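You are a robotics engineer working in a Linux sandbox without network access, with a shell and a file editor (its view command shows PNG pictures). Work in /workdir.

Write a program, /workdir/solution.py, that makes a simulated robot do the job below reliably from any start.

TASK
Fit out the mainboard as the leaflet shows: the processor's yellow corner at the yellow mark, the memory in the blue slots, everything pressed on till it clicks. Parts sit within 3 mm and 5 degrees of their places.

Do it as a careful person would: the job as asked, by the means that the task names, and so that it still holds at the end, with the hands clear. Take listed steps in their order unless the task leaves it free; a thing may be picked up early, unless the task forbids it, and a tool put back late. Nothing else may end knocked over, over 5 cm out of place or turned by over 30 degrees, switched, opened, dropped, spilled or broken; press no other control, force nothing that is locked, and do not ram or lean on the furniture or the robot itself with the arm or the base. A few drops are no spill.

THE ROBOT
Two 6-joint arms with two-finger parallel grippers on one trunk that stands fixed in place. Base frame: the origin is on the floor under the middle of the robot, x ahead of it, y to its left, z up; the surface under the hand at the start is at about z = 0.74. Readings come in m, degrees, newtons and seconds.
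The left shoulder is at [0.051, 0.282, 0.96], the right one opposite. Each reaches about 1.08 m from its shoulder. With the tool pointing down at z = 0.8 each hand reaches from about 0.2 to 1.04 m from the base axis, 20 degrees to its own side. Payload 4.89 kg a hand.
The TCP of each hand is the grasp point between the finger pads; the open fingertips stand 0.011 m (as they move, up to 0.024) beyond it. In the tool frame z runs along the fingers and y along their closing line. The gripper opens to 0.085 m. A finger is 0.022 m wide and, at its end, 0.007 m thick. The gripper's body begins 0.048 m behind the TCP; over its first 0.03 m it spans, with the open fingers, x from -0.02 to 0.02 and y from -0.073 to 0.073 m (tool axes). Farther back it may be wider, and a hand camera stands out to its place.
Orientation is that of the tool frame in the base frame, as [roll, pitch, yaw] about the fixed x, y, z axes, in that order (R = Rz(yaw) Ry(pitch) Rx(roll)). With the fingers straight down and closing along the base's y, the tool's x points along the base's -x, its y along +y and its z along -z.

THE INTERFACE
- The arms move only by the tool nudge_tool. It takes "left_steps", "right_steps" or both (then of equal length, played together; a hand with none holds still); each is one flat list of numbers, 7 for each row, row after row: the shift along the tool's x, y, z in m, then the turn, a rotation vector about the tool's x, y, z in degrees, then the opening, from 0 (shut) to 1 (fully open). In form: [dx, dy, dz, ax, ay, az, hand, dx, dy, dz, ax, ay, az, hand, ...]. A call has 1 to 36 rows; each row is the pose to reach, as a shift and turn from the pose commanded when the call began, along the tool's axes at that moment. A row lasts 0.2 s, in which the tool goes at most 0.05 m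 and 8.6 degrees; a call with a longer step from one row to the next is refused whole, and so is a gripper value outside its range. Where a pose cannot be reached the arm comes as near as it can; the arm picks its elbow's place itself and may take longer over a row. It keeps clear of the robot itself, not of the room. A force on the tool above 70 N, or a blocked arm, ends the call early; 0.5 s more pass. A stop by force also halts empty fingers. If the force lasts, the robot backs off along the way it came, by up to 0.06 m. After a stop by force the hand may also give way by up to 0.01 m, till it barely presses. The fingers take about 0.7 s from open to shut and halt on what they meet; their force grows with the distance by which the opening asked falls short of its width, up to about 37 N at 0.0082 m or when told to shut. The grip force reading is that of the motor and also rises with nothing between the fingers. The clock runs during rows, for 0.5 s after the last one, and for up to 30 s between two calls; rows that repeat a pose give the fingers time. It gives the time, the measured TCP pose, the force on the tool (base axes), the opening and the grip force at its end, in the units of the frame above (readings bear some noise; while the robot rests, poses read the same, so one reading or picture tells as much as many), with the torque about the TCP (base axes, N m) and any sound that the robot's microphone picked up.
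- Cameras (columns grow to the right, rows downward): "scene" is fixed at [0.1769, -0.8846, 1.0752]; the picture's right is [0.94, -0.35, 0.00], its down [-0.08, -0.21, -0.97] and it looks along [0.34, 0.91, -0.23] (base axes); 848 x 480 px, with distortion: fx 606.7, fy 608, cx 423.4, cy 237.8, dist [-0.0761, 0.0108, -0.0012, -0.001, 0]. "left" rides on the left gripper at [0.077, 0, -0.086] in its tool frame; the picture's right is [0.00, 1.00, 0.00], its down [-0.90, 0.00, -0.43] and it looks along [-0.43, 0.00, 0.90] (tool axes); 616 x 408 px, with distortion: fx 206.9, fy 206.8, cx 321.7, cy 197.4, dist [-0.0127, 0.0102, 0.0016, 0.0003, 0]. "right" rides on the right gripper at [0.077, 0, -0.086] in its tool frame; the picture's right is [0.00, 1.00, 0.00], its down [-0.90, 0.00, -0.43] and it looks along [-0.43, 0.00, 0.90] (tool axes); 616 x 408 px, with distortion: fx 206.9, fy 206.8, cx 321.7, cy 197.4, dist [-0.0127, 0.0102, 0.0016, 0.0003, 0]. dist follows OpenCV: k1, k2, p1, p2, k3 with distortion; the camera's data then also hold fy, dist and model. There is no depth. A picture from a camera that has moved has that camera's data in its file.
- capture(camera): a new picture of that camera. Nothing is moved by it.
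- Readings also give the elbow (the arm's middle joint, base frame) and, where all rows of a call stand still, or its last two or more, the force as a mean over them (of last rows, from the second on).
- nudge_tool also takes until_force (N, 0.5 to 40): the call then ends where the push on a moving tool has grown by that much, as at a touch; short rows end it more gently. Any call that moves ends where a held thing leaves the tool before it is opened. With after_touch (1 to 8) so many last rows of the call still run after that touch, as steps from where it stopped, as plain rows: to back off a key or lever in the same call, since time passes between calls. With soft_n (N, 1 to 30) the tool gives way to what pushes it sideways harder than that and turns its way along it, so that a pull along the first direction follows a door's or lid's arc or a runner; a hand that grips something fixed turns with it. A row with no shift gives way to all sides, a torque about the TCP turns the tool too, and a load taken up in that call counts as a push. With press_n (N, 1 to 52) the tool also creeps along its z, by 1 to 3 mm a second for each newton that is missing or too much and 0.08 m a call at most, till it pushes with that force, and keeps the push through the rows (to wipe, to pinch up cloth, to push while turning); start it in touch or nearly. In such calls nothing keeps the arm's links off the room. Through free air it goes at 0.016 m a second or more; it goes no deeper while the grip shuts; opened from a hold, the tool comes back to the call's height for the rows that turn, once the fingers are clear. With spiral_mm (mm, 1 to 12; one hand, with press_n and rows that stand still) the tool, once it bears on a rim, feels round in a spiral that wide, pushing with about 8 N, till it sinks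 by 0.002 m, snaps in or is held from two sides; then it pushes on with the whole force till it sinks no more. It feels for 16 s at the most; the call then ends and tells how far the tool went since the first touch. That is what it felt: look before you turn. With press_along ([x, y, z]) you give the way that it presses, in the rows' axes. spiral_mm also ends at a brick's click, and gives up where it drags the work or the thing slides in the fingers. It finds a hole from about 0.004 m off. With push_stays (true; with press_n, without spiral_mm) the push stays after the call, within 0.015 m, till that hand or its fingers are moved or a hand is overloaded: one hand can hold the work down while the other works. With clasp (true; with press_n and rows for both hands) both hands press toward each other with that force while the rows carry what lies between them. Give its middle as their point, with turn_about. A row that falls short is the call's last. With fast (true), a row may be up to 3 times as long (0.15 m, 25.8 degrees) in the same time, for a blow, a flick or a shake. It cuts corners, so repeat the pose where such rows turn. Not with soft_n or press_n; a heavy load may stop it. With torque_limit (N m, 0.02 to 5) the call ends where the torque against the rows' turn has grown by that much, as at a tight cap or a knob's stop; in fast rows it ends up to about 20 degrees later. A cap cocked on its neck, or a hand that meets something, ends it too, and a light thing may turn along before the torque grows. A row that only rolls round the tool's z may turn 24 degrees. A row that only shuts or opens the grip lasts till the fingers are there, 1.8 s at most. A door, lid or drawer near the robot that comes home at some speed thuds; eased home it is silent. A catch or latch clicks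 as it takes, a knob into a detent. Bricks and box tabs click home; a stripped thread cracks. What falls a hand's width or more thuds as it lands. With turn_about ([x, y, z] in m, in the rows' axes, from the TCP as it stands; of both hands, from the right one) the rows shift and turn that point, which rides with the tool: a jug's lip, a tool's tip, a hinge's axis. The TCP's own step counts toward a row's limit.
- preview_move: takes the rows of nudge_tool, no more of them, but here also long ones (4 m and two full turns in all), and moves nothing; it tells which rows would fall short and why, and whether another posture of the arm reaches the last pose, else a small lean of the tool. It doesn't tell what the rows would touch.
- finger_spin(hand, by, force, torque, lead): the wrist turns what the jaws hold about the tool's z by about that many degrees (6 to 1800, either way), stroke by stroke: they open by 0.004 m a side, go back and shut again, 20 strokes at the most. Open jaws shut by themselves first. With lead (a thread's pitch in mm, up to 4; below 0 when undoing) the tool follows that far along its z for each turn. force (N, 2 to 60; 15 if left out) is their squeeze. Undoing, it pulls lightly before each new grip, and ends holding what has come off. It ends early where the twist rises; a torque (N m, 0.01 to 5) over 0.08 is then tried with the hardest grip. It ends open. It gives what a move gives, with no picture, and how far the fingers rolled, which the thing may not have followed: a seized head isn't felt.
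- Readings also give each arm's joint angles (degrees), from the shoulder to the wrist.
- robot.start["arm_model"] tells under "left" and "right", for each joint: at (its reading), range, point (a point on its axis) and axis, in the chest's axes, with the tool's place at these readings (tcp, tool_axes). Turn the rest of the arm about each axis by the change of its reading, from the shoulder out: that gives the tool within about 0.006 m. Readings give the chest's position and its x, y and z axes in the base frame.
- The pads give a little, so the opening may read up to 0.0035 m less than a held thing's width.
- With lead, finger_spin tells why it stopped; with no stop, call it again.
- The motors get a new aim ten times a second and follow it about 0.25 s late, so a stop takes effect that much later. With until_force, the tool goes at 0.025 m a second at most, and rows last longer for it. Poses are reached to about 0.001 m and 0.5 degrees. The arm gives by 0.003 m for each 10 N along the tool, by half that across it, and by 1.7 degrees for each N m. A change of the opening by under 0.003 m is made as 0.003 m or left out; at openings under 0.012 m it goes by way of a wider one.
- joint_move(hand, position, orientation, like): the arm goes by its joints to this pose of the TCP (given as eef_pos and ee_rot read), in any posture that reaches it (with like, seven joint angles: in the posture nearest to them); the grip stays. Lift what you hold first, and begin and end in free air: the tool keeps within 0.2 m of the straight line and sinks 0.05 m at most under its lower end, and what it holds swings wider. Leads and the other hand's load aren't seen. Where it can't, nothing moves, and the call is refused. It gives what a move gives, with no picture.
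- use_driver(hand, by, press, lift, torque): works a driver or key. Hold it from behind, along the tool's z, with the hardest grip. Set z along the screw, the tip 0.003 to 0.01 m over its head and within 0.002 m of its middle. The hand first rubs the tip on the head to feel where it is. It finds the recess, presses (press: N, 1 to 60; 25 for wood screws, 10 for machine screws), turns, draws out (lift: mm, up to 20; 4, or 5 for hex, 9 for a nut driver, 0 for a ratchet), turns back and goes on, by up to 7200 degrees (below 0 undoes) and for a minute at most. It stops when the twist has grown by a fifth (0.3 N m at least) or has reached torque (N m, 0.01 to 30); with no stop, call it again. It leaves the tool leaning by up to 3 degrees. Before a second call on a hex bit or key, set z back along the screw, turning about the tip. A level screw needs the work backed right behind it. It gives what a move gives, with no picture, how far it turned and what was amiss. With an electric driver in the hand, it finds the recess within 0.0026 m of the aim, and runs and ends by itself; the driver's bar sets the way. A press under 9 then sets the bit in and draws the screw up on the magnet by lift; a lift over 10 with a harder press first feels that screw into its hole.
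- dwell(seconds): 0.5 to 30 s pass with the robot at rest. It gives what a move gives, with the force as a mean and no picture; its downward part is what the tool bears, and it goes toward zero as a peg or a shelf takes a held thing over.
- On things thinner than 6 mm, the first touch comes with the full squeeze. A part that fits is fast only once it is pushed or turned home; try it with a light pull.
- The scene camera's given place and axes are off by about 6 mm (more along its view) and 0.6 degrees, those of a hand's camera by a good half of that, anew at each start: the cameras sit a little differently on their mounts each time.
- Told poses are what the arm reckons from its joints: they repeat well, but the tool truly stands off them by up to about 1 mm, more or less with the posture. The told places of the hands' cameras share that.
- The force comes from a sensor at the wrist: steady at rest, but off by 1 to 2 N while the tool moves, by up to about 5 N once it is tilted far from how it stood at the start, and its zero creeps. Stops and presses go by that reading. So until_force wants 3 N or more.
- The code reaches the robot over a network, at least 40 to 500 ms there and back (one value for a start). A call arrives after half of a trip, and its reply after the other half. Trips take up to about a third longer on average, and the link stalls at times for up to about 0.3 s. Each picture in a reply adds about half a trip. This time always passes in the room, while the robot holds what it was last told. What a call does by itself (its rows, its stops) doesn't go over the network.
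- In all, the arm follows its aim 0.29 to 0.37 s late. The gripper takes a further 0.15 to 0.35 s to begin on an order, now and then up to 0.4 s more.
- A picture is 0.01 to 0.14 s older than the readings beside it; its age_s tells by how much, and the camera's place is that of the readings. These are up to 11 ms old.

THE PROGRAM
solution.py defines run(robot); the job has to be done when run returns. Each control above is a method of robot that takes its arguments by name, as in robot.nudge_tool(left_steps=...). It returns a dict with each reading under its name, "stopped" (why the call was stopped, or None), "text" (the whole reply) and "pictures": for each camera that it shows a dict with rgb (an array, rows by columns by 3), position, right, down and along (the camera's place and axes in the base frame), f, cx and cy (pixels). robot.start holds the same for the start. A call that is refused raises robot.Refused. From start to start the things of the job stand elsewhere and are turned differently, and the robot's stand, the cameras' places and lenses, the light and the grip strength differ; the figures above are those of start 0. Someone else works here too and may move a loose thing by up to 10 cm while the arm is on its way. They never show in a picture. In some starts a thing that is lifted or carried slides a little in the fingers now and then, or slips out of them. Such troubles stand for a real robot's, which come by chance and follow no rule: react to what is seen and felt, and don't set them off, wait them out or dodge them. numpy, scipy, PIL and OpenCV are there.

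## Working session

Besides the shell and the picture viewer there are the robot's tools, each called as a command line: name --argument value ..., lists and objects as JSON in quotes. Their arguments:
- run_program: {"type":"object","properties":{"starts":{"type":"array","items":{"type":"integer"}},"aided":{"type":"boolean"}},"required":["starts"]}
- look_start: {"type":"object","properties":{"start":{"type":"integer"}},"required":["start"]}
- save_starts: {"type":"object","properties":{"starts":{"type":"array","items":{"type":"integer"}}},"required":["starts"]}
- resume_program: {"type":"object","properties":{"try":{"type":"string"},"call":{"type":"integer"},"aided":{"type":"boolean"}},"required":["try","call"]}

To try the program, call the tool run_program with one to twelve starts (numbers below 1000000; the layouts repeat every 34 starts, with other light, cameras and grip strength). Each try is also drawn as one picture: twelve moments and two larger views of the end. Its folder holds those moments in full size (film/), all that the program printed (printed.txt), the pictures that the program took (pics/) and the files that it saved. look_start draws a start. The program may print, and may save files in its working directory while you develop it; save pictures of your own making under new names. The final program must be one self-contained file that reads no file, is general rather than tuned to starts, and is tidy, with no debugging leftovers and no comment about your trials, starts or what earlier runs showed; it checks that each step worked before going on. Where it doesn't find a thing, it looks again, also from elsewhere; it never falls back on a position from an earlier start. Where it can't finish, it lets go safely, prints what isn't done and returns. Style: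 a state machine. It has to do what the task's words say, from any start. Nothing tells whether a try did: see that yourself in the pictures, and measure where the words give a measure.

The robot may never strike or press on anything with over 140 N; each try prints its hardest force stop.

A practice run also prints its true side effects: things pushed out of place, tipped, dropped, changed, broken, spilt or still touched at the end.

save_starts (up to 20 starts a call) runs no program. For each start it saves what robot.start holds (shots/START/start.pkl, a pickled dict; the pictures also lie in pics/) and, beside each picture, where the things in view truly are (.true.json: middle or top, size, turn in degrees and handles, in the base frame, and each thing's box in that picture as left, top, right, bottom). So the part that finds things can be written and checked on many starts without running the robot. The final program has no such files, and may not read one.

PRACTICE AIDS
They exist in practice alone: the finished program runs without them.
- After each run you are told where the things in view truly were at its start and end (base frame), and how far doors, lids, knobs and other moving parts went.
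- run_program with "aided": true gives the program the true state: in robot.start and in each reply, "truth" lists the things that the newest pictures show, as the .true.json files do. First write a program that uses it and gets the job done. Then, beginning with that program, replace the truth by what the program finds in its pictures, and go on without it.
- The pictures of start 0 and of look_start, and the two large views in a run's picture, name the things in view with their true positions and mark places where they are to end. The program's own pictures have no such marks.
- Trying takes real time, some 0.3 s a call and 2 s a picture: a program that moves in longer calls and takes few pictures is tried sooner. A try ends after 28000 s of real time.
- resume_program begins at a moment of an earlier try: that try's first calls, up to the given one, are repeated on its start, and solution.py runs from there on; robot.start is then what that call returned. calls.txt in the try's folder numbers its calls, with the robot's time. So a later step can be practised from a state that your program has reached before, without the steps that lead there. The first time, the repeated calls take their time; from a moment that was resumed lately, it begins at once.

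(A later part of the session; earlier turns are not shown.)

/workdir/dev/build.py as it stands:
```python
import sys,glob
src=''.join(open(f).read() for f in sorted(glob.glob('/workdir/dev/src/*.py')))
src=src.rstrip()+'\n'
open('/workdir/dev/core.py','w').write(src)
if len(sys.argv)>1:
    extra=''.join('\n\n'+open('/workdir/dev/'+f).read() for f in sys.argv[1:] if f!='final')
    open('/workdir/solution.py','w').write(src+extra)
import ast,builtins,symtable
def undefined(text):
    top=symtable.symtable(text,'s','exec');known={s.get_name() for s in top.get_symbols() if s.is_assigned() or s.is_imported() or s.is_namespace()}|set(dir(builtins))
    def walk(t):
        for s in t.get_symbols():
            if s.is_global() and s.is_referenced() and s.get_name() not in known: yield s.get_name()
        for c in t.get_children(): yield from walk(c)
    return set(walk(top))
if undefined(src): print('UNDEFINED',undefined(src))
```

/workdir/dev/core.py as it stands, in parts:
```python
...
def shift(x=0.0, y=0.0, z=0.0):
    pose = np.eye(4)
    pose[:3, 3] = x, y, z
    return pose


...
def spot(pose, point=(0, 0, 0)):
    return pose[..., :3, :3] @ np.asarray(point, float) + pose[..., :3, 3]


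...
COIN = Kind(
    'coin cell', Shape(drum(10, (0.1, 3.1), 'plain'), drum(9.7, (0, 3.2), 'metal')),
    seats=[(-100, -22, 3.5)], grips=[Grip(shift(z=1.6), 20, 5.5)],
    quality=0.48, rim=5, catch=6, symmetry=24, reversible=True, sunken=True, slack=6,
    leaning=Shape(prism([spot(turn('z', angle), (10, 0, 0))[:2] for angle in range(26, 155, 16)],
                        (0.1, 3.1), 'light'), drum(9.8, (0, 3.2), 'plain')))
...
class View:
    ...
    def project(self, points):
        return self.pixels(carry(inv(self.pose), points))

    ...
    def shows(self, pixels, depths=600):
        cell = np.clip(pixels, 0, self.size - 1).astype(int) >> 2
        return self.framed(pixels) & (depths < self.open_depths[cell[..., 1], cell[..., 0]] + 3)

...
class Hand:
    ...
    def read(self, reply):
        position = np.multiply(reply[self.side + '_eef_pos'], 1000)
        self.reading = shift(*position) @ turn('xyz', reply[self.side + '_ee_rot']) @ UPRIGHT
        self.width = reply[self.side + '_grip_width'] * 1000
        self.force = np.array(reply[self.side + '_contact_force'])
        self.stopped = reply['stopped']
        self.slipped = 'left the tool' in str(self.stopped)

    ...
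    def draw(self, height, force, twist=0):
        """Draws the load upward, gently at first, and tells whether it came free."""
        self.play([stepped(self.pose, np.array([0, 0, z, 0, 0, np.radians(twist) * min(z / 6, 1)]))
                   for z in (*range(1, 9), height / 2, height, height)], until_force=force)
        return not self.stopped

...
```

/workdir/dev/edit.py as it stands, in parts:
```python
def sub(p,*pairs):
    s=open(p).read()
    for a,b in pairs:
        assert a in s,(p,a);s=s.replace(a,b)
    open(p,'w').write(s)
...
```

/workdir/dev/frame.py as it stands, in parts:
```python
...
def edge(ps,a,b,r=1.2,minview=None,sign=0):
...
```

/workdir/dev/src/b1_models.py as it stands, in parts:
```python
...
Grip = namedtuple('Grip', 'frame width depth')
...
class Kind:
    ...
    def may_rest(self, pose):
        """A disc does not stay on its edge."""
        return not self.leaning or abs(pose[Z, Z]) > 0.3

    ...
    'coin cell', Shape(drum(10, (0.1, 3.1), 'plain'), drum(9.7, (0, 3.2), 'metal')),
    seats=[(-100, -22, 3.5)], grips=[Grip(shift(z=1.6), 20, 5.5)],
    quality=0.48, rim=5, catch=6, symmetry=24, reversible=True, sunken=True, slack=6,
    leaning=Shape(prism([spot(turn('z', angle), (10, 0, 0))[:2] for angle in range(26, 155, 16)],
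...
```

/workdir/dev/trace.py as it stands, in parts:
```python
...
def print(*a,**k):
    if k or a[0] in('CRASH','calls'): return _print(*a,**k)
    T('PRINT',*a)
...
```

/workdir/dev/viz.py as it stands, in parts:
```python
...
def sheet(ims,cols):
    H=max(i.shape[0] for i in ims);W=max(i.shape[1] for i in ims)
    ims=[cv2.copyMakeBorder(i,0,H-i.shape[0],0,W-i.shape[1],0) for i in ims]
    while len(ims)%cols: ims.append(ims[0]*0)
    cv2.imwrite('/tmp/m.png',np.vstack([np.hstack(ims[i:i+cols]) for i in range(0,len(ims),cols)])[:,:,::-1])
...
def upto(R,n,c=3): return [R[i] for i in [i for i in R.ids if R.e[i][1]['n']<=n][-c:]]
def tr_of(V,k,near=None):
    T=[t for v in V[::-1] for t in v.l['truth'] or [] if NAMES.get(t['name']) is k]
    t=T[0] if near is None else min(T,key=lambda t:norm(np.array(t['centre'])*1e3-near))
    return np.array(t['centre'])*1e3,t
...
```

```bash
cd /workdir/dev; grep -E "== slide_out|end cpu" ../runs/031_start201/trace.txt | awk '$1>770 && $1<1000' | cut -c1-150 | tail -7; ./py <<'EOF'
R=Run('031_start201');ims=[]
for n in (528,):
    V=upto(R,n);c,t=tr_of(V,COIN);print(c,t['tilt'])
    ims+=[draw(v,[],c,35,330) for v in V]
V=[R[i] for i in R.ids if 930<R.e[i][1]['n']<1090]
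c,t=tr_of(V,COIN);print(c,t['tilt'],spot(inv(V[0].l['board']),c))
V=sorted(V,key=lambda v:norm(v.eye-c)+1e3*(not v.shows(v.project(c[None]))[0]))[:3]
ims+=[draw(v,[],c,35,330) for v in V];print([v.l['n'] for v in V])
sheet(ims,3)
EOF
./rg 031_start201 930 1010 "register" | cut -c1-150 | head -24
```

```text
 779   1552    end cpu 0.4 [-100.0 -22.0 3.5 y180.0 t0.0] truth-mine [48.1 -6.4  4.5] yaw 235.0 tilt 90.0
 926   1875    end cpu 140.9 [-134.7 -280.7 -19.5 y-179.3 t0.0] truth-mine [ 82.7 252.3  27.6] yaw 235.0 tilt 90.0
 926   1875    end cpu 13.1 [-134.7 -280.7 -19.5 y-179.3 t0.0] truth-mine [ 82.7 252.3  27.6] yaw 235.0 tilt 90.0
 926   1875 == slide_out coin cell
 926   1875    end cpu 3.1 [-134.7 -280.7 -19.5 y-179.3 t0.0] truth-mine [ 82.7 252.3  27.6] yaw 235.0 tilt 90.0
 929   1897    end cpu 0.0 [-134.7 -280.7 -16.6 y-179.3 t0.0] truth-mine [ 82.7 252.3  24.6] yaw 235.0 tilt 90.0
 935   1903    end cpu 0.3 [-134.7 -280.7 -16.6 y-179.3 t0.0] truth-mine [ 82.7 252.3  24.6] yaw 235.0 tilt 90.0
[611. -69. 770.] 90
[611. -69. 770.] 90 [-51.92 -28.4    9.65]
[1007, 967, 965]
935 fit_at [-134.8 -280.6 -17.8 y-176.9 t17.2] q0.28 moved 1.3 17.3
935 end [-134.7 -280.7 -16.6 y-179.3 t0.0] T [ 82.7 252.3 24.6] yaw 235.0 tilt 90.0
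935 == search coin cell
969 search [-26.0 -68.3 10.4 y-19.5 t114.4] q0.23
969 search [-49.6 -26.3 10.3 y-15.5 t99.9] q0.26
975 search [-139.0 -287.6 -10.5 y72.2 t108.5] q0.31
975 search [-128.4 -278.1 -10.9 y139.6 t114.4] q0.32
981 fit_at [-125.5 -280.3 -17.9 y-99.9 t90.1] q0.47 moved 7.2 123.7
981 weighed 0.00
989 search [62.7 310.3 4.7 y-1.6 t107.8] q0.30
989 search [69.1 312.8 1.6 y164.9 t72.6] q0.32
995 search [80.9 198.2 6.5 y150.6 t108.3] q0.33
995 search [62.2 194.6 -6.8 y-131.8 t26.1] q0.24
1001 search [128.4 316.0 -4.6 y134.3 t167.4] q0.22
1001 search [109.7 315.4 -7.3 y24.8 t15.3] q0.27
1009 search [39.6 -114.3 7.6 y-70.1 t97.6] q0.24
1009 search [33.7 -112.2 14.2 y26.0 t77.3] q0.22
```

View /tmp/m.png

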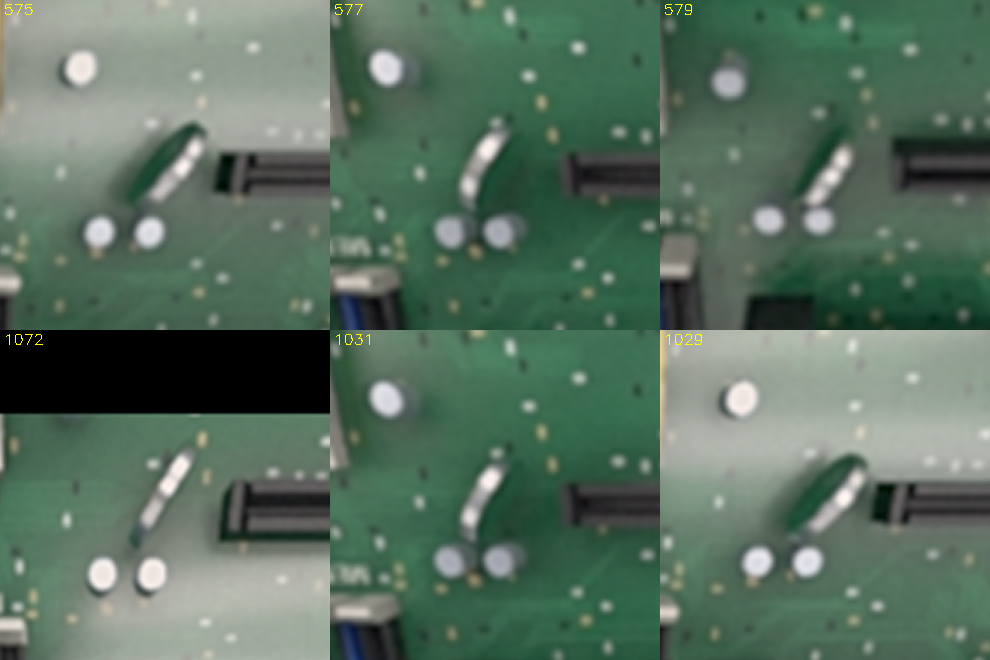

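```bash
cd /workdir/dev; cp -r src /tmp/src_before11; python3 - <<'EOF'
from edit import *
sub('src/b1_models.py',("grips=[Grip(shift(z=1.6), 20, 5.5)],\n    quality=0.48, rim=5, catch=6,","grips=[Grip(shift(z=1.6), 20, 3)],\n    quality=0.48, rim=5, catch=5,"),
 ('"""A disc does not stay on its edge."""','"""A disc seldom stays on its edge, and any bright slit would pass for one that does."""'))
EOF
./rg 031_start205 150 185 "register|grip" | cut -c1-170 | head -14; echo; ./rg 031_start230 295 330 "register" | cut -c1-170 | head -22; echo;  ./rg 031_start230 415 500 "register|grip|fit_at|refine|feel . 45" | cut -c1-170 | head -40
```

```text
153 fit_at [320.2 -187.0 -19.9 y121.5 t0.1] q0.61 moved 2.6 0.5
153 end [320.2 -187.0 -19.9 y121.5 t0.1] T [1.3 1.2 0.7] yaw 32.0 tilt 0.0
153 == pick processor heat sink
153 plan_route r(w58.0 o80 y31 t30 c2.0+0.0)=>r(w58.0 o72 y90 t30 c2.6+0.0)
157 refine [320.4 -187.5 -20.0 y121.5 t0.1] q0.39 moved 0.5 0.0
158 feel r 45 5N -> False [316.4 -189.4 10.1 y31.4 t30.1] w80.1 c 0
160 draw True [316.8 -189.7 39.6 y31.4 t30.1] w58.0
160 plan_route r(w58.0 o72 y90 t30 c2.6+0.0)=>r(w58.0 o72 y90 t30 c2.6+0.0)
160 end [320.9 -187.7 9.5 y121.4 t0.1] T [0.7 1.9 1.3] yaw 32.0 tilt 0.0
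160 == insert processor heat sink
160 !! Setback('no free way leads there') ['[-294.2 470.0 239.7 y0.1 t0.1]', '[316.8 -189.7 39.6 y31.4 t30.1]']
160 end [320.9 -187.7 9.5 y121.4 t0.1] T [0.7 1.9 1.3] yaw 32.0 tilt 0.0
161 draw True [316.3 -188.8 64.0 y31.4 t30.1] w58.0
161 end [320.4 -186.8 33.9 y121.4 t0.1] T [0.2 1. 0.9] yaw 32.0 tilt 0.0

299 fit_at [-1.1 162.0 7.9 y-63.2 t179.9] q0.31 moved 3.5 0.7
299 end [-1.1 162.0 -16.1 y-20.5 t0.1] T [-167.4 -207.5 -4.8] yaw -84.0 tilt 0.0
299 == pick narrow heat sink
299 plan_route l(w14.0 o36 y69 t0 c0.4+0.4)=>l(w14.0 o20 y-90 t0 c1.1+0.4)
301 refine [-1.4 162.3 -16.1 y159.5 t0.1] q0.37 moved 0.4 0.1
303 feel l 45 5N -> False [-2.4 158.3 19.1 y69.4 t0.3] w35.9 c 0
304 grip l 0.0 -> 14.3
305 draw False [-3.0 158.5 22.2 y68.5 t0.2] w14.3
305 !! Setback('it does not come free') ['[-3.0 158.5 22.2 y68.5 t0.2]', '[-142.7 -591.1 239.6 y-0.1 t0.1]']
305 end [-1.6 162.3 -12.6 y159.3 t0.1] T [-166.9 -207.8 -8.3] yaw -84.0 tilt 0.0
306 grip l 19.3 -> 18.7
308 feel l 25 9N -> False [-2.9 158.1 89.4 y69.5 t0.1] w18.7 c 0
308 end [-1.1 162.0 -16.1 y159.5 t0.1] T [-167.4 -207.5 -4.8] yaw -84.0 tilt 0.0
308 == locate narrow heat sink
314 fit_at [-0.7 161.9 -15.7 y157.8 t0.0] q0.30 moved 0.6 1.7
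314 end [-0.7 161.9 -15.7 y157.8 t0.0] T [-167.8 -207.4 -5.2] yaw -84.0 tilt 0.0
314 == pick narrow heat sink
314 plan_route l(w14.0 o36 y68 t0 c0.4+0.4)=>l(w14.0 o20 y90 t0 c1.1+0.4)
316 refine [-1.2 162.3 -15.7 y157.7 t0.0] q0.39 moved 0.6 0.1
318 feel l 45 5N -> False [0.9 165.6 18.5 y67.7 t0.1] w35.6 c 0
319 grip l 0.0 -> 14.0
320 draw True [0.8 165.8 48.8 y52.9 t0.2] w14.0

416 end [59.6 273.3 -16.1 y0.0 t0.1] T [-0.2 -0.6 -0.4] yaw 0.0 tilt 0.0
416 == pick memory stick
416 plan_route l(w3.4 o25 y-0 t0 c0.0+0.0)=>l(w3.4 o7 y-0 t0 c0.0+0.0)
424 draw True [59.6 272.9 55.5 y0.2 t0.2] w3.6
424 plan_route l(w3.6 o8 y0 t0 c0.0+0.0)=>l(w3.6 o8 y0 t0 c0.0+0.0)
424 end [59.5 273.0 13.9 y0.0 t0.2] T [-0.1 -0.4 -1.4] yaw 0.0 tilt 0.0
424 == insert memory stick
430 feel l 28 9N -> True [41.9 71.5 52.1 y0.2 t0.1] w3.6 c 4
431 !! Setback('it stands 8.0 mm above its seat') ['[41.9 71.6 60.3 y0.2 t0.2]', '[-142.4 -591.2 239.4 y-0.1 t0.1]']
431 end [41.8 71.8 18.7 y0.0 t0.2] T [-0.2 -0.2 -4.2] yaw 0.0 tilt 0.0
432 draw True [41.7 71.6 85.5 y0.2 t0.2] w3.6
432 end [41.6 71.8 43.9 y0.0 t0.2] T [-0. -0.2 -4.4] yaw 0.0 tilt 0.0
432 == measure memory stick
439 fit_in_hand change [ 0.3 0.1 -2.6 0.1 -0.4 -0. ] q0.29
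439 plan_route l(w3.6 o8 y0 t1 c0.0+0.0)=>l(w3.6 o8 y0 t1 c0.0+0.0)
439 end [-65.2 0.3 86.2 y-35.2 t0.5] T [-1. 0.1 -1.7] yaw -35.0 tilt 0.0
439 == insert memory stick
446 feel l 28 9N -> True [42.0 71.8 52.1 y-0.0 t0.5] w3.6 c 4
447 feel l 15 14N -> True [42.3 71.6 50.9 y-0.0 t0.4] w3.6 c 4
448 feel l 19 21N -> True [42.2 71.5 46.9 y-0.0 t0.4] w3.6 c 5
451 feel l 33 20N -> False [42.4 72.5 91.5 y-0.0 t0.4] w4.7 c 5
451 end [42.0 72.0 2.5 y-0.0 t0.0] T [-0.4 -0.4 -1. ] yaw 0.0 tilt 1.0
451 == choose memory stick
451 == locate memory stick
457 end [59.3 309.1 -15.9 y-0.1 t0.1] T [ 0. -0.5 -0.7] yaw 0.0 tilt 0.0
457 == pick memory stick
457 plan_route l(w3.4 o25 y-0 t0 c0.0+1.3)=>l(w3.4 o7 y-0 t0 c1.2+1.3)
464 draw True [59.4 309.2 58.5 y-0.2 t0.2] w3.6
464 plan_route l(w3.6 o8 y-0 t0 c1.6+0.0)=>l(w3.6 o8 y-0 t0 c1.6+0.0)
464 end [58.9 309.2 14.7 y-0.1 t0.1] T [ 0.4 -0.6 -1.3] yaw 0.0 tilt 0.0
464 == insert memory stick
470 feel l 28 9N -> True [42.3 90.6 54.1 y-0.2 t0.2] w3.6 c 5
471 !! Setback('it stands 7.8 mm above its seat') ['[42.1 90.5 62.2 y-0.2 t0.2]', '[-142.6 -591.3 241.0 y-0.1 t0.2]']
471 end [41.5 90.6 18.4 y-0.1 t0.1] T [ 0. -0. -4.] yaw 0.0 tilt 0.0
472 draw True [42.6 91.4 87.2 y-0.2 t0.2] w3.6
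472 end [42.0 91.5 43.4 y-0.1 t0.1] T [ 0.5 0.1 -4. ] yaw 0.0 tilt 0.0
472 == measure memory stick
479 fit_in_hand change [ 0.7 0.2 -2.3 0.2 -0.1 -0.1] q0.27
479 plan_route l(w3.6 o8 y-0 t0 c0.5+0.0)=>l(w3.6 o8 y-0 t0 c0.5+0.0)
479 end [-64.6 -1.0 86.7 y-35.1 t0.6] T [-0.6 0.5 -1.2] yaw -35.0 tilt 0.0
```

```bash
cd /workdir/dev; cat src/f_bench.py; sed -n 1,40p src/a_geometry.py
```

```text
# -------------------------------------------------------------------------------- the bench

TABLE = Shape(box(2000, 2000, (-50, 0), 'plain'))


@dataclass(eq=False)
class Part:
    """One part; its place is told in the frame of the hand that holds it, if any does."""

    kind: Kind
    place: np.ndarray
    holder: Hand = None
    seated: bool = False

    @property
    def pose(self):
        return self.holder.pose @ self.place if self.holder else self.place

    @pose.setter
    def pose(self, pose):
        self.place = inv(self.holder.pose) @ pose if self.holder else pose

    @property
    def body(self):
        return Body(self.kind.shape, self.pose)

    @property
    def middle(self):
        return spot(self.pose, self.kind.shape.middle)

    def hand_to(self, hand):
        pose = self.pose
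        if self.holder:
            self.holder.load = None
        if hand:
            hand.load = self
        self.holder, self.pose = hand, pose


class Bench:
    """What is known of the things on the table, and safe ways for the hands among them."""

    def __init__(self, robot):
        self.hands = left, right = Hand(robot, 'left'), Hand(robot, 'right')
        left.other, right.other = right, left
        self.table, self.board = 740.0, None
        self.fixtures, self.parts = [], []

    def things(self, without=None):
        parts = [part.body for part in self.parts if part is not without]
        return [Body(TABLE, shift(z=self.table)), *self.fixtures, *parts]

    @property
    def extent(self):
        """Two corners of a stretch that is surely table, since the board and the racks stand on it."""
        corners = np.vstack([body.bounds for body in self.fixtures if body.shape is not LEAFLET])
        return corners.min(0)[:2], corners.max(0)[:2]

    def nearer_hand(self, point):
        return min(self.hands, key=lambda hand: norm(hand.shoulder - point))

    def is_free(self, hand, start, end, margin):
        """Whether a hand can go straight from one pose to another, and keep a margin with its load."""
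        others = [*self.things(hand.load), hand.other.body]
        if norm((spot(end) - spot(start))[:2]) > 150:
            # Long ways keep above what may have been moved or has not been found yet.
            others.append(Body(TABLE, shift(z=self.table + (45 if self.parts else 100))))
        distance, angle = apart(start, end)
        for share in np.linspace(1, 0, int(np.ceil(distance / 15 + angle / 8)) + 1):
            pose = blend(start, end, share)
            moving = [Body(gripper(max(hand.width, hand.opening)), pose)]
            if hand.load:
                moving.append(Body(hand.load.kind.shape, pose @ hand.load.place))
            if ((share and not hand.reaches(pose))
                    or any(clearance(body, others, margin) < margin for body in moving)):
                return False
        return True

    def way(self, hand, target):
        """The lowest free way to a pose: straight, or up, across and down again."""
        start = hand.pose
        low = min(spot(start)[Z], spot(target)[Z])
        bends = sorted(product(range(0, 300, 20), (0, 80, 160)), key=sum)
        for margin, (lift, detour) in product((20, 8, 1), bends):
            up, over = (shift(z=max(low + lift - spot(pose)[Z], 0)) @ pose for pose in (start, target))
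            way = [up, shift(-detour) @ blend(up, over, 0.5), over] if detour else [up, over]
            if (all(self.is_free(hand, pose, pose, margin) for pose in way[1:])
                    and all(self.is_free(hand, *leg, margin) for leg in zip(way, way[1:]))
                    and self.is_free(hand, over, target, -3)):
                return [*way, target]
        raise Setback('no free way leads there')

    def travel(self, hand, target):
        for pose in self.way(hand, target):
            if max(apart(hand.pose, pose)) > 2:
                hand.move(pose, 25 if hand.load else 40)

    def viewpoint(self, hand, wish):
        """The free pose within a hand's reach that comes nearest to the one wished for."""
        for up, back in sorted(product(range(0, 200, 20), range(0, 360, 20)), key=sum):
            pose = shift(-back, 0, up) @ wish
            if self.is_free(hand, shift(z=90) @ pose, pose, 22):
                return pose
        raise Setback('the camera cannot get there')

    def rest(self, hand):
        """Takes a hand out of the way, to its own side."""
        pose = shift(420, hand.outward * 480, self.table + 260)
        if apart(hand.pose, pose)[0] > 10:
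            self.travel(hand, pose)


"""Fits out a mainboard with two arms, part by part in the leaflet's order.

Every part is found by fitting a solid model of it to the hand cameras' pictures.  One hand
picks it up, both cameras measure how it sits in the fingers, and the hand sets it on its
seat and presses it home.  Lengths are in mm, angles in degrees, poses are 4 x 4 matrices.
"""
from collections import namedtuple
from copy import copy
from dataclasses import dataclass
from enum import Enum, auto
from functools import cached_property, lru_cache
from itertools import islice, product
from operator import attrgetter, itemgetter

import cv2
import numpy as np
from numpy.linalg import inv, norm
from scipy.optimize import least_squares
from scipy.spatial import ConvexHull, cKDTree
from scipy.spatial.transform import Rotation

X, Y, Z = range(3)


# ------------------------------------------------------------------------------------ poses

def shift(x=0.0, y=0.0, z=0.0):
    pose = np.eye(4)
    pose[:3, 3] = x, y, z
    return pose


def turn(axes, degrees):
    pose = np.eye(4)
    pose[:3, :3] = Rotation.from_euler(axes, degrees, degrees=True).as_matrix()
    return pose


def carry(pose, points):
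    """Maps points from a pose's own frame into its parent's; takes stacks of poses too."""
```

```bash
cd /workdir/dev; python3 build.py; python3 - <<'EOF'
import ast,re,collections
src=open('core.py').read();t=ast.parse(src)
words=collections.Counter()
for n in ast.walk(t):
    if isinstance(n,ast.Name) and isinstance(n.ctx,ast.Load): words[n.id]+=1
    if isinstance(n,ast.Attribute) and isinstance(n.ctx,ast.Load): words[n.attr]+=1
defs=set()
for n in ast.walk(t):
    if isinstance(n,(ast.FunctionDef,ast.ClassDef)): defs.add(n.name)
    if isinstance(n,ast.Name) and isinstance(n.ctx,ast.Store): defs.add(n.id)
    if isinstance(n,ast.Attribute) and isinstance(n.ctx,ast.Store): defs.add(n.attr)
    if isinstance(n,ast.alias): defs.add(n.asname or n.name)
print('unused',sorted(d for d in defs if not words[d]))
for f in ast.walk(t):
    if isinstance(f,ast.FunctionDef):
        used={n.id for n in ast.walk(f) if isinstance(n,ast.Name) and isinstance(n.ctx,ast.Load)}
        st={n.id for n in ast.walk(f) if isinstance(n,ast.Name) and isinstance(n.ctx,ast.Store)}|{a.arg for a in f.args.args}
        if st-used-{'self','_'}: print(f.name,st-used-{'self','_'})
print([(i+1,len(l)) for i,l in enumerate(src.splitlines()) if len(l)>110], max(map(len,src.splitlines())))
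EOF
sed -n 40,400p src/a_geometry.py; cat src/b2_marks.py | cut -c1-130 | head -8; cat src/e_board.py
```

```text
unused ['EXPLAINED', 'SAME', '_', '__init__', 'choose', 'find_board', 'finish', 'hand_over', 'locate', 'measure', 'pick', 'push_home', 'recover', 'review', 'set_down', 'slide_out', 'straighten', 'survey']
[(989, 115), (2133, 113)] 115
    """Maps points from a pose's own frame into its parent's; takes stacks of poses too."""
    return points @ np.swapaxes(pose[..., :3, :3], -1, -2) + pose[..., None, :3, 3]


def spot(pose, point=(0, 0, 0)):
    return pose[..., :3, :3] @ np.asarray(point, float) + pose[..., :3, 3]


def stepped(pose, step, pivot=(0, 0, 0)):
    """Shifts a pose by step[:3] and turns it by step[3:] (radians) about a point of its own."""
    step = np.asarray(step, float)
    spin = Rotation.from_rotvec(step[..., 3:].reshape(-1, 3)).as_matrix()
    moved = np.broadcast_to(pose, step.shape[:-1] + (4, 4)).copy()
    moved[..., :3, :3] = spin.reshape(step.shape[:-1] + (3, 3)) @ pose[..., :3, :3]
    moved[..., :3, 3] += step[..., :3] + spot(pose, pivot) - spot(moved, pivot)
    return moved


def step_between(start, end, pivot=(0, 0, 0)):
    spin = Rotation.from_matrix(end[:3, :3] @ start[:3, :3].T).as_rotvec()
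    return np.r_[spot(end, pivot) - spot(start, pivot), spin]


def apart(start, end, pivot=(0, 0, 0)):
    """Distance and angle between two poses."""
    step = step_between(start, end, pivot)
    return norm(step[:3]), np.degrees(norm(step[3:]))


def unit(vectors):
    return vectors / (norm(vectors, axis=-1, keepdims=True) + 1e-12)


def tilt_of(pose):
    return np.degrees(np.arccos(np.clip(pose[..., Z, Z], -1, 1)))


def yaw_of(pose):
    return np.degrees(np.arctan2(pose[..., Y, X] - pose[..., X, Y],
                                 pose[..., X, X] + pose[..., Y, Y]))


def levelled(pose):
    return shift(*spot(pose)) @ turn('z', yaw_of(pose))


# ---------------------------------------------------------------------------------- colours

TABLE_GREY = 150.0
ANY = (0, 360)
# Ranges of hue, saturation and brightness (the table has 1) in a white-balanced picture.
TONES = {
    'green': ((105, 170), (0.24, 1), (0.12, 1.3)),
    'blue': ((200, 238), (0.36, 1), (0.15, 1.7)),
    'red': ((-20, 15), (0.33, 1), (0.20, 1.7)),
    'gold': ((30, 60), (0.45, 1), (0.15, 1.7)),
    'purple': ((245, 290), (0.30, 1), (0.35, 1.7)),
    'black': (ANY, (0, 0.28), (0, 0.54)),
    'dark': (ANY, (0, 0.55), (0, 0.65)),
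    'grey': (ANY, (0, 0.22), (0.22, 0.85)),
    'white': (ANY, (0, 0.20), (0.80, 2)),
    'light': (ANY, (0, 0.28), (0.62, 2)),
    'metal': (ANY, (0, 0.28), (0.30, 2)),
    'plain': (ANY, (0, 0.30), (0, 2)),
    'other': (ANY, (0, 1), (0, 2)),
}
TONE = {name: index for index, name in enumerate(TONES)}


@lru_cache(None)
def tone_table():
    """How well each of 64 x 64 x 64 colours fits each tone, from 0 to 1."""
    levels = (np.arange(64, dtype=np.float32) * 4 + 2) / np.float32(TABLE_GREY)
    colours = np.stack(np.meshgrid(levels, levels, levels, indexing='ij'), -1)
    hue, saturation, value = cv2.cvtColor(colours.reshape(1, -1, 3), cv2.COLOR_RGB2HSV)[0].T
    saturation = saturation * value / np.maximum(value, 0.3)

    def within(x, limits, softness):
        return np.clip(1 - np.maximum(limits[0] - x, x - limits[1]) / softness, 0, 1)

    rows = []
    for hues, saturations, values in TONES.values():
        middle = np.mean(hues)
        rows.append(within((hue - middle + 180) % 360 + middle - 180, hues, 15)
                    * within(saturation, saturations, 0.18) * within(value, values, 0.15))
    return np.array(rows, np.float32)


def likeness(colours, tones):
    cell = np.clip(colours, 0, 255).astype(np.int32) >> 2
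    return tone_table()[tones, cell[..., 0] << 12 | cell[..., 1] << 6 | cell[..., 2]]


# ----------------------------------------------------------------------------------- solids

Prism = namedtuple('Prism', 'corners tone')
Outline = namedtuple('Outline', 'points across inner outer')


def prism(section, extent, tone='other', axis=Z):
    """A convex section, given in the two axes that follow `axis`, drawn out along it."""
    corners = [(u, v, level) for level in extent for u, v in section]
    return Prism(np.roll(np.array(corners, float), axis + 1, axis=1), TONE[tone])


def box(x, y, z, tone='other'):
    """Each extent is a pair of limits, or half a width about zero."""
    (x0, x1), (y0, y1), z = ((-e, e) if np.isscalar(e) else e for e in (x, y, z))
    return prism([(x0, y0), (x1, y0), (x1, y1), (x0, y1)], z, tone)


def about(middle, half):
    return middle - half, middle + half


def drum(radius, z, tone='other', x=0.0, y=0.0, sides=20):
    angles = np.linspace(0, 2 * np.pi, sides, endpoint=False)
    return prism(np.c_[x + radius * np.cos(angles), y + radius * np.sin(angles)], z, tone)


class Shape:
    """A union of convex prisms that can be tested against rays and against other shapes."""

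    def __init__(self, *prisms):
        self.prisms = prisms
        self.corners = np.vstack([p.corners for p in prisms])
        self.middle = (self.corners.min(0) + self.corners.max(0)) / 2
        self.radius = norm(self.corners - self.middle, axis=1).max()
        planes = [self._planes(p.corners) for p in prisms]
        self.normals = np.vstack([normals for normals, _ in planes])
        self.offsets = np.concatenate([offsets for _, offsets in planes])
        self.first_plane = np.cumsum([0] + [len(offsets) for _, offsets in planes[:-1]])
        self.first_corner = np.cumsum([0] + [len(p.corners) for p in prisms[:-1]])
        self.tones = np.array([p.tone for p in prisms])

    @staticmethod
    def _planes(corners):
        """Outward normals and offsets of a prism's sides, then of its two ends."""
        low, high = np.split(corners, 2)
        along = high[0] - low[0]
        normals = unit(np.vstack([np.cross(np.roll(low, -1, 0) - low, along), -along, along]))
        anchors = np.vstack([low, low[0], high[0]])
        normals *= np.sign(np.sum(normals * (anchors - corners.mean(0)), 1))[:, None]
        return normals, np.sum(normals * anchors, 1)

    def cast(self, eye, targets):
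        """Distance to the first hit (inf for none) and its tone, for rays through targets."""
        slope = (unit(targets - eye) @ self.normals.T + 1e-9).astype(np.float32)
        crossing = (self.offsets - eye @ self.normals.T).astype(np.float32) / slope
        enter = np.maximum.reduceat(np.where(slope < 0, crossing, -np.inf), self.first_plane, 1)
        leave = np.minimum.reduceat(np.where(slope > 0, crossing, np.inf), self.first_plane, 1)
        enter[(enter > leave) | (enter < 0)] = np.inf
        distance = enter.min(1)
        return distance, np.where(distance < np.inf, self.tones[enter.argmin(1)], TONE['other'])

    def heights_over(self, other, pose):
        """How far each prism of another shape, posed in this one's frame, stays off each of ours."""
        height = carry(pose, other.corners) @ self.normals.T - self.offsets
        lowest = np.minimum.reduceat(height, other.first_corner, 0)
        return np.maximum.reduceat(lowest, self.first_plane, 1)

    @cached_property
    def wrapping(self):
        """Boxes that hold the shape's prisms loosely."""
        return Shape(*(box(*zip(p.corners.min(0) - 4.5, p.corners.max(0) + 4.5)) for p in self.prisms))

    @cached_property
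    def facets(self):
        """The outward normals of the shape's hull, and each facet's distance from the middle."""
        planes = ConvexHull(self.corners - self.middle).equations
        return planes[:, :3], -planes[:, 3]

    @cached_property
    def edges(self):
        """Evenly spread points on all edges: point, tangent and the two adjoining normals."""
        spacing, rows = max(0.9, self.radius / 25), []
        for part, first in zip(self.prisms, self.first_plane):
            n = len(part.corners) // 2
            for i in range(n):
                j = (i + 1) % n
                for a, b, face in ((i, j, n), (n + i, n + j, n + 1), (j, n + j, j)):
                    start, run = part.corners[a], part.corners[b] - part.corners[a]
                    count = int(norm(run) / spacing + 0.6)
                    rows += [(start + run * (k + 0.5) / count, run, self.normals[first + i],
                              self.normals[first + face]) for k in range(count)]
        return np.array(rows).transpose(1, 0, 2)

    def outline(self, eye, gap):
        """The edge points at which an eye sees the shape end or change its tone."""
        points, tangents, first, second = self.edges
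        rays = points - eye
        rim = np.sum(rays * first, 1) * np.sum(rays * second, 1) < 0
        points, rays = points[rim], rays[rim]
        across = unit(np.cross(rays, tangents[rim]))
        across *= np.sign(np.sum(across * (first + second)[rim], 1))[:, None]
        probes = np.vstack([points + way * across for way in (0.02, -gap, gap)])
        distance, tones = (values.reshape(3, -1) for values in self.cast(eye, probes))
        keep = (distance[0] > norm(rays, axis=1) - 0.5) & (tones[1] != tones[2])
        keep &= tones[1] != TONE['other']
        return Outline(points[keep], across[keep], tones[1, keep], tones[2, keep])

    def surface(self, eye, count=24):
        """Points spread over what an eye sees of the shape, and their tones."""
        axes = np.linalg.svd((self.middle - eye)[None])[2][1:]
        flat = (self.corners - self.middle) @ axes.T
        axes = np.linalg.svd(flat, full_matrices=False)[2] @ axes
        extent = np.abs((self.corners - self.middle) @ axes.T).max(0)
        spread = np.arange(count ** 2)[:, None] * [0.7548777, 0.5698403] % 1 * 2 - 1
        targets = self.middle + (spread * extent) @ axes
        distance, tones = self.cast(eye, targets)
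        hit = distance < np.inf
        return eye + unit(targets - eye)[hit] * distance[hit, None], tones[hit]

    @cached_property
    def aspects(self):
        """Directions all around, and for each a fixed number of outline and surface points."""
        height = np.linspace(-0.99, 0.99, 80)
        angle, ring = np.arange(80) * 2.39996, np.sqrt(1 - height ** 2)
        directions = np.c_[ring * np.cos(angle), ring * np.sin(angle), height]

        def thinned(values):
            return values[np.linspace(0, len(values) - 1, 48).astype(int)]

        rows = []
        for eye in self.middle + directions * (200 + 2 * self.radius):
            rows.append([thinned(v) for v in (*self.outline(eye, 0.8), *self.surface(eye, 16))])
        return directions, [np.array(column) for column in zip(*rows)]


@dataclass(eq=False)
class Body:
    """A shape at a pose."""

    shape: Shape
    pose: np.ndarray

    @cached_property
    def bounds(self):
        corners = carry(self.pose, self.shape.corners)
        return corners.min(0), corners.max(0)

    @cached_property
    def back(self):
        return inv(self.pose)

    def dent_by(self, other):
        """How deep another body's edges reach into this one."""
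        shape, points = self.shape, carry(self.back @ other.pose, other.shape.edges[0])
        return -np.maximum.reduceat(points @ shape.normals.T - shape.offsets, shape.first_plane, 1).min()


def ground(points, bodies):
    """The heights at which plumb lines from some points first meet any of some bodies."""
    drops = np.full(len(points), np.inf)
    for body in bodies:
        over = np.all((points > body.bounds[0])[:, :2] & (points < body.bounds[1])[:, :2], 1)
        if over.any():
            starts = carry(body.back, points[over])
            drops[over] = np.minimum(drops[over], body.shape.cast(starts, starts - body.back[:3, Z])[0])
    return points[:, Z] - drops


def fall_height(shape, pose, bodies):
    """How far a shape is above what lies under it."""
    points = carry(pose, np.vstack([shape.edges[0], shape.middle]))
    points[-1, Z] = points[:, Z].min()
    return np.min(points[:, Z] - ground(points + [0, 0, 4], bodies))


def bedded(shape, pose, bodies):
    """The nearest pose in which a shape stands upright or lies on a face, on ground if that is close."""
    normals, heights = shape.facets
    for _ in range(4):
        downward = -normals @ pose[Z, :3]
        face = normals[np.argmin(np.where(downward >= min(downward.max(), 0.94), heights, np.inf))]
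        if tilt_of(pose) < 20:
            face = 0, 0, -1
        pose = stepped(pose, [0, 0, 0, *np.cross(pose[:3, :3] @ face, (0, 0, -1))], shape.middle)
    drop = fall_height(shape, pose, bodies)
    return shift(z=-drop) @ pose if abs(drop) < 2.6 else pose


def clearance(body, others, enough):
    """A lower bound on the gap between a body and some others; below zero where they overlap."""
    low, high = body.bounds
    for other in others:
        if np.maximum(other.bounds[0] - high, low - other.bounds[1]).max() < enough:
            gaps = np.maximum(other.shape.heights_over(body.shape, other.back @ body.pose),
                              body.shape.heights_over(other.shape, body.back @ other.pose).T)
            enough = min(enough, gaps.min())
    return enough


def overlap(body, others):
    """How deep a body and any of some others run into each other."""
    near = [other for other in others if clearance(body, [other], 0) < 0]
    return max([0, *(max(body.dent_by(other), other.dent_by(body)) for other in near)])


def sight(eye, points, blockers):
    """How far an eye sees toward each of some points, if a body is in the way."""
    reach = np.full(len(points), np.inf)
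    if len(points):
        low, high = np.minimum(points.min(0), eye), np.maximum(points.max(0), eye)
        rays = unit(points - eye)
        for body in blockers:
            if np.maximum(body.bounds[0] - high, low - body.bounds[1]).max() < 0:
                middle = spot(body.pose, body.shape.middle) - eye
                near = middle @ middle - (rays @ middle) ** 2 < body.shape.radius ** 2
                if near.any():
                    distance, _ = body.shape.cast(spot(body.back, eye), carry(body.back, points[near]))
                    reach[near] = np.minimum(reach[near], distance)
    return reach


def hidden(eye, points, blockers):
    return sight(eye, points, blockers) < norm(points - eye, axis=1) - 3


# Small bright components on the mainboard that serve as fiducials.
FIDUCIALS = np.array([(x, y, 0) for x, y in [
    (-116.2, 67.0), (-115.8, 84.2), (-112.7, 89.3), (-109.7, -110.2), (-109.4, 108.9),
    (-107.8, -94.5), (-107.4, -70.1), (-103.0, -43.8), (-99.5, -55.1), (-96.7, -1.1),
    (-96.0, 104.4), (-92.8, -6.6), (-91.8, -39.4), (-90.5, 35.2), (-86.4, 46.2), (-84.6, 35.4),
    (-82.7, -30.6), (-80.0, -24.3), (-79.8, 32.9), (-78.8, 57.7), (-77.6, 51.8), (-75.9, 106.8),
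    (-74.4, 64.7), (-74.4, -10.6), (-72.2, 109.0), (-71.0, 76.5), (-70.9, 25.9), (-70.2, 39.7),
    (-69.1, -21.8), (-67.2, 45.9), (-66.0, 79.4), (-64.0, -19.7), (-63.4, 48.4), (-59.9, -30.0),
# ------------------------------------------------------------------- the board as a yardstick

def aligned(points, play):
    """Some points of the board's plane shifted onto the most fiducials, after how many those are."""
    offsets = (FIDUCIALS[None, :, :2] - points[:, None]).reshape(-1, 2)
    offsets = np.vstack([offsets[norm(offsets, axis=1) < play], (0, 0)])
    votes = cKDTree(offsets).query_ball_point(offsets, 1.2, return_length=True)
    return votes.max(), points + offsets[votes.argmax()]


def match_fiducials(view, board, play, lifts=(0,)):
    """Pairs the board's fiducials with a view's specks, which may be off by `play` and by a lift."""
    pixels = view.specks
    levels = (carry(inv(board), view.on_level(pixels, spot(board)[Z] + lift)) for lift in lifts)
    _, mapped = max((aligned(points[:, :2], play) for points in levels), key=itemgetter(0))
    rows = np.c_[mapped, np.ones(len(mapped))]
    for tolerance in (1.6, 1.3, 1.0, 0.9):
        distance, index = cKDTree(FIDUCIALS[:, :2]).query(mapped)
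        close = distance < tolerance
        if close.sum() < 8:
            return FIDUCIALS[:0], pixels[:0]
        mapped = rows @ np.linalg.lstsq(rows[close], FIDUCIALS[index[close], :2], rcond=None)[0]
    return FIDUCIALS[index[close]], pixels[close]


def solve(misses, sigmas):
    """The small step, of about the given size, that leaves the least pixel misses."""
    def residuals(scaled):
        miss = misses(scaled * sigmas).ravel() / 0.3
        return np.r_[miss / (1 + (miss / 2) ** 2) ** 0.25, scaled]

    return least_squares(residuals, np.zeros(len(sigmas))).x * sigmas


def calibrate(views, board):
    """How a camera sits off its given place, and the board's pose, from views of the board."""
    mount = np.eye(4)
    for play, lifts in (22, np.linspace(-18, 18, 25)), (5, (0,)):
        pairs = [(view, *match_fiducials(view, board, play, lifts)) for view in views]
        pairs = [pair for pair in pairs if len(pair[1]) >= 32]
        if len(pairs) < 3:
            raise Setback('the mainboard is not seen well enough')

        def misses(step):
            change, pose = stepped(np.eye(4), step[:6]), stepped(board, step[6:])
            return np.vstack([view.pixels(carry(inv(view.pose @ change) @ pose, points)) - pixels
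                              for view, points, pixels in pairs])

        step = solve(misses, np.array([4, 4, 4, 0.01, 0.01, 0.01, 10, 10, 5, 1e-5, 1e-5, 0.03]))
        change, board = stepped(np.eye(4), step[:6]), levelled(stepped(board, step[6:]))
        mount = mount @ change
        for view in views:
            view.pose = view.pose @ change
    return mount, board


def register(view, board):
    """Corrects a view's pose by the fiducials that it shows, and tells the correction."""
    points, pixels = match_fiducials(view, board, 5)

    def misses(step):
        return view.pixels(carry(inv(stepped(view.pose, step)) @ board, points)) - pixels

    given = view.pose
    view.pose = stepped(given, solve(misses, np.array([0.7] * 3 + [0.002] * 3)))
    return view.pose @ inv(given)
```

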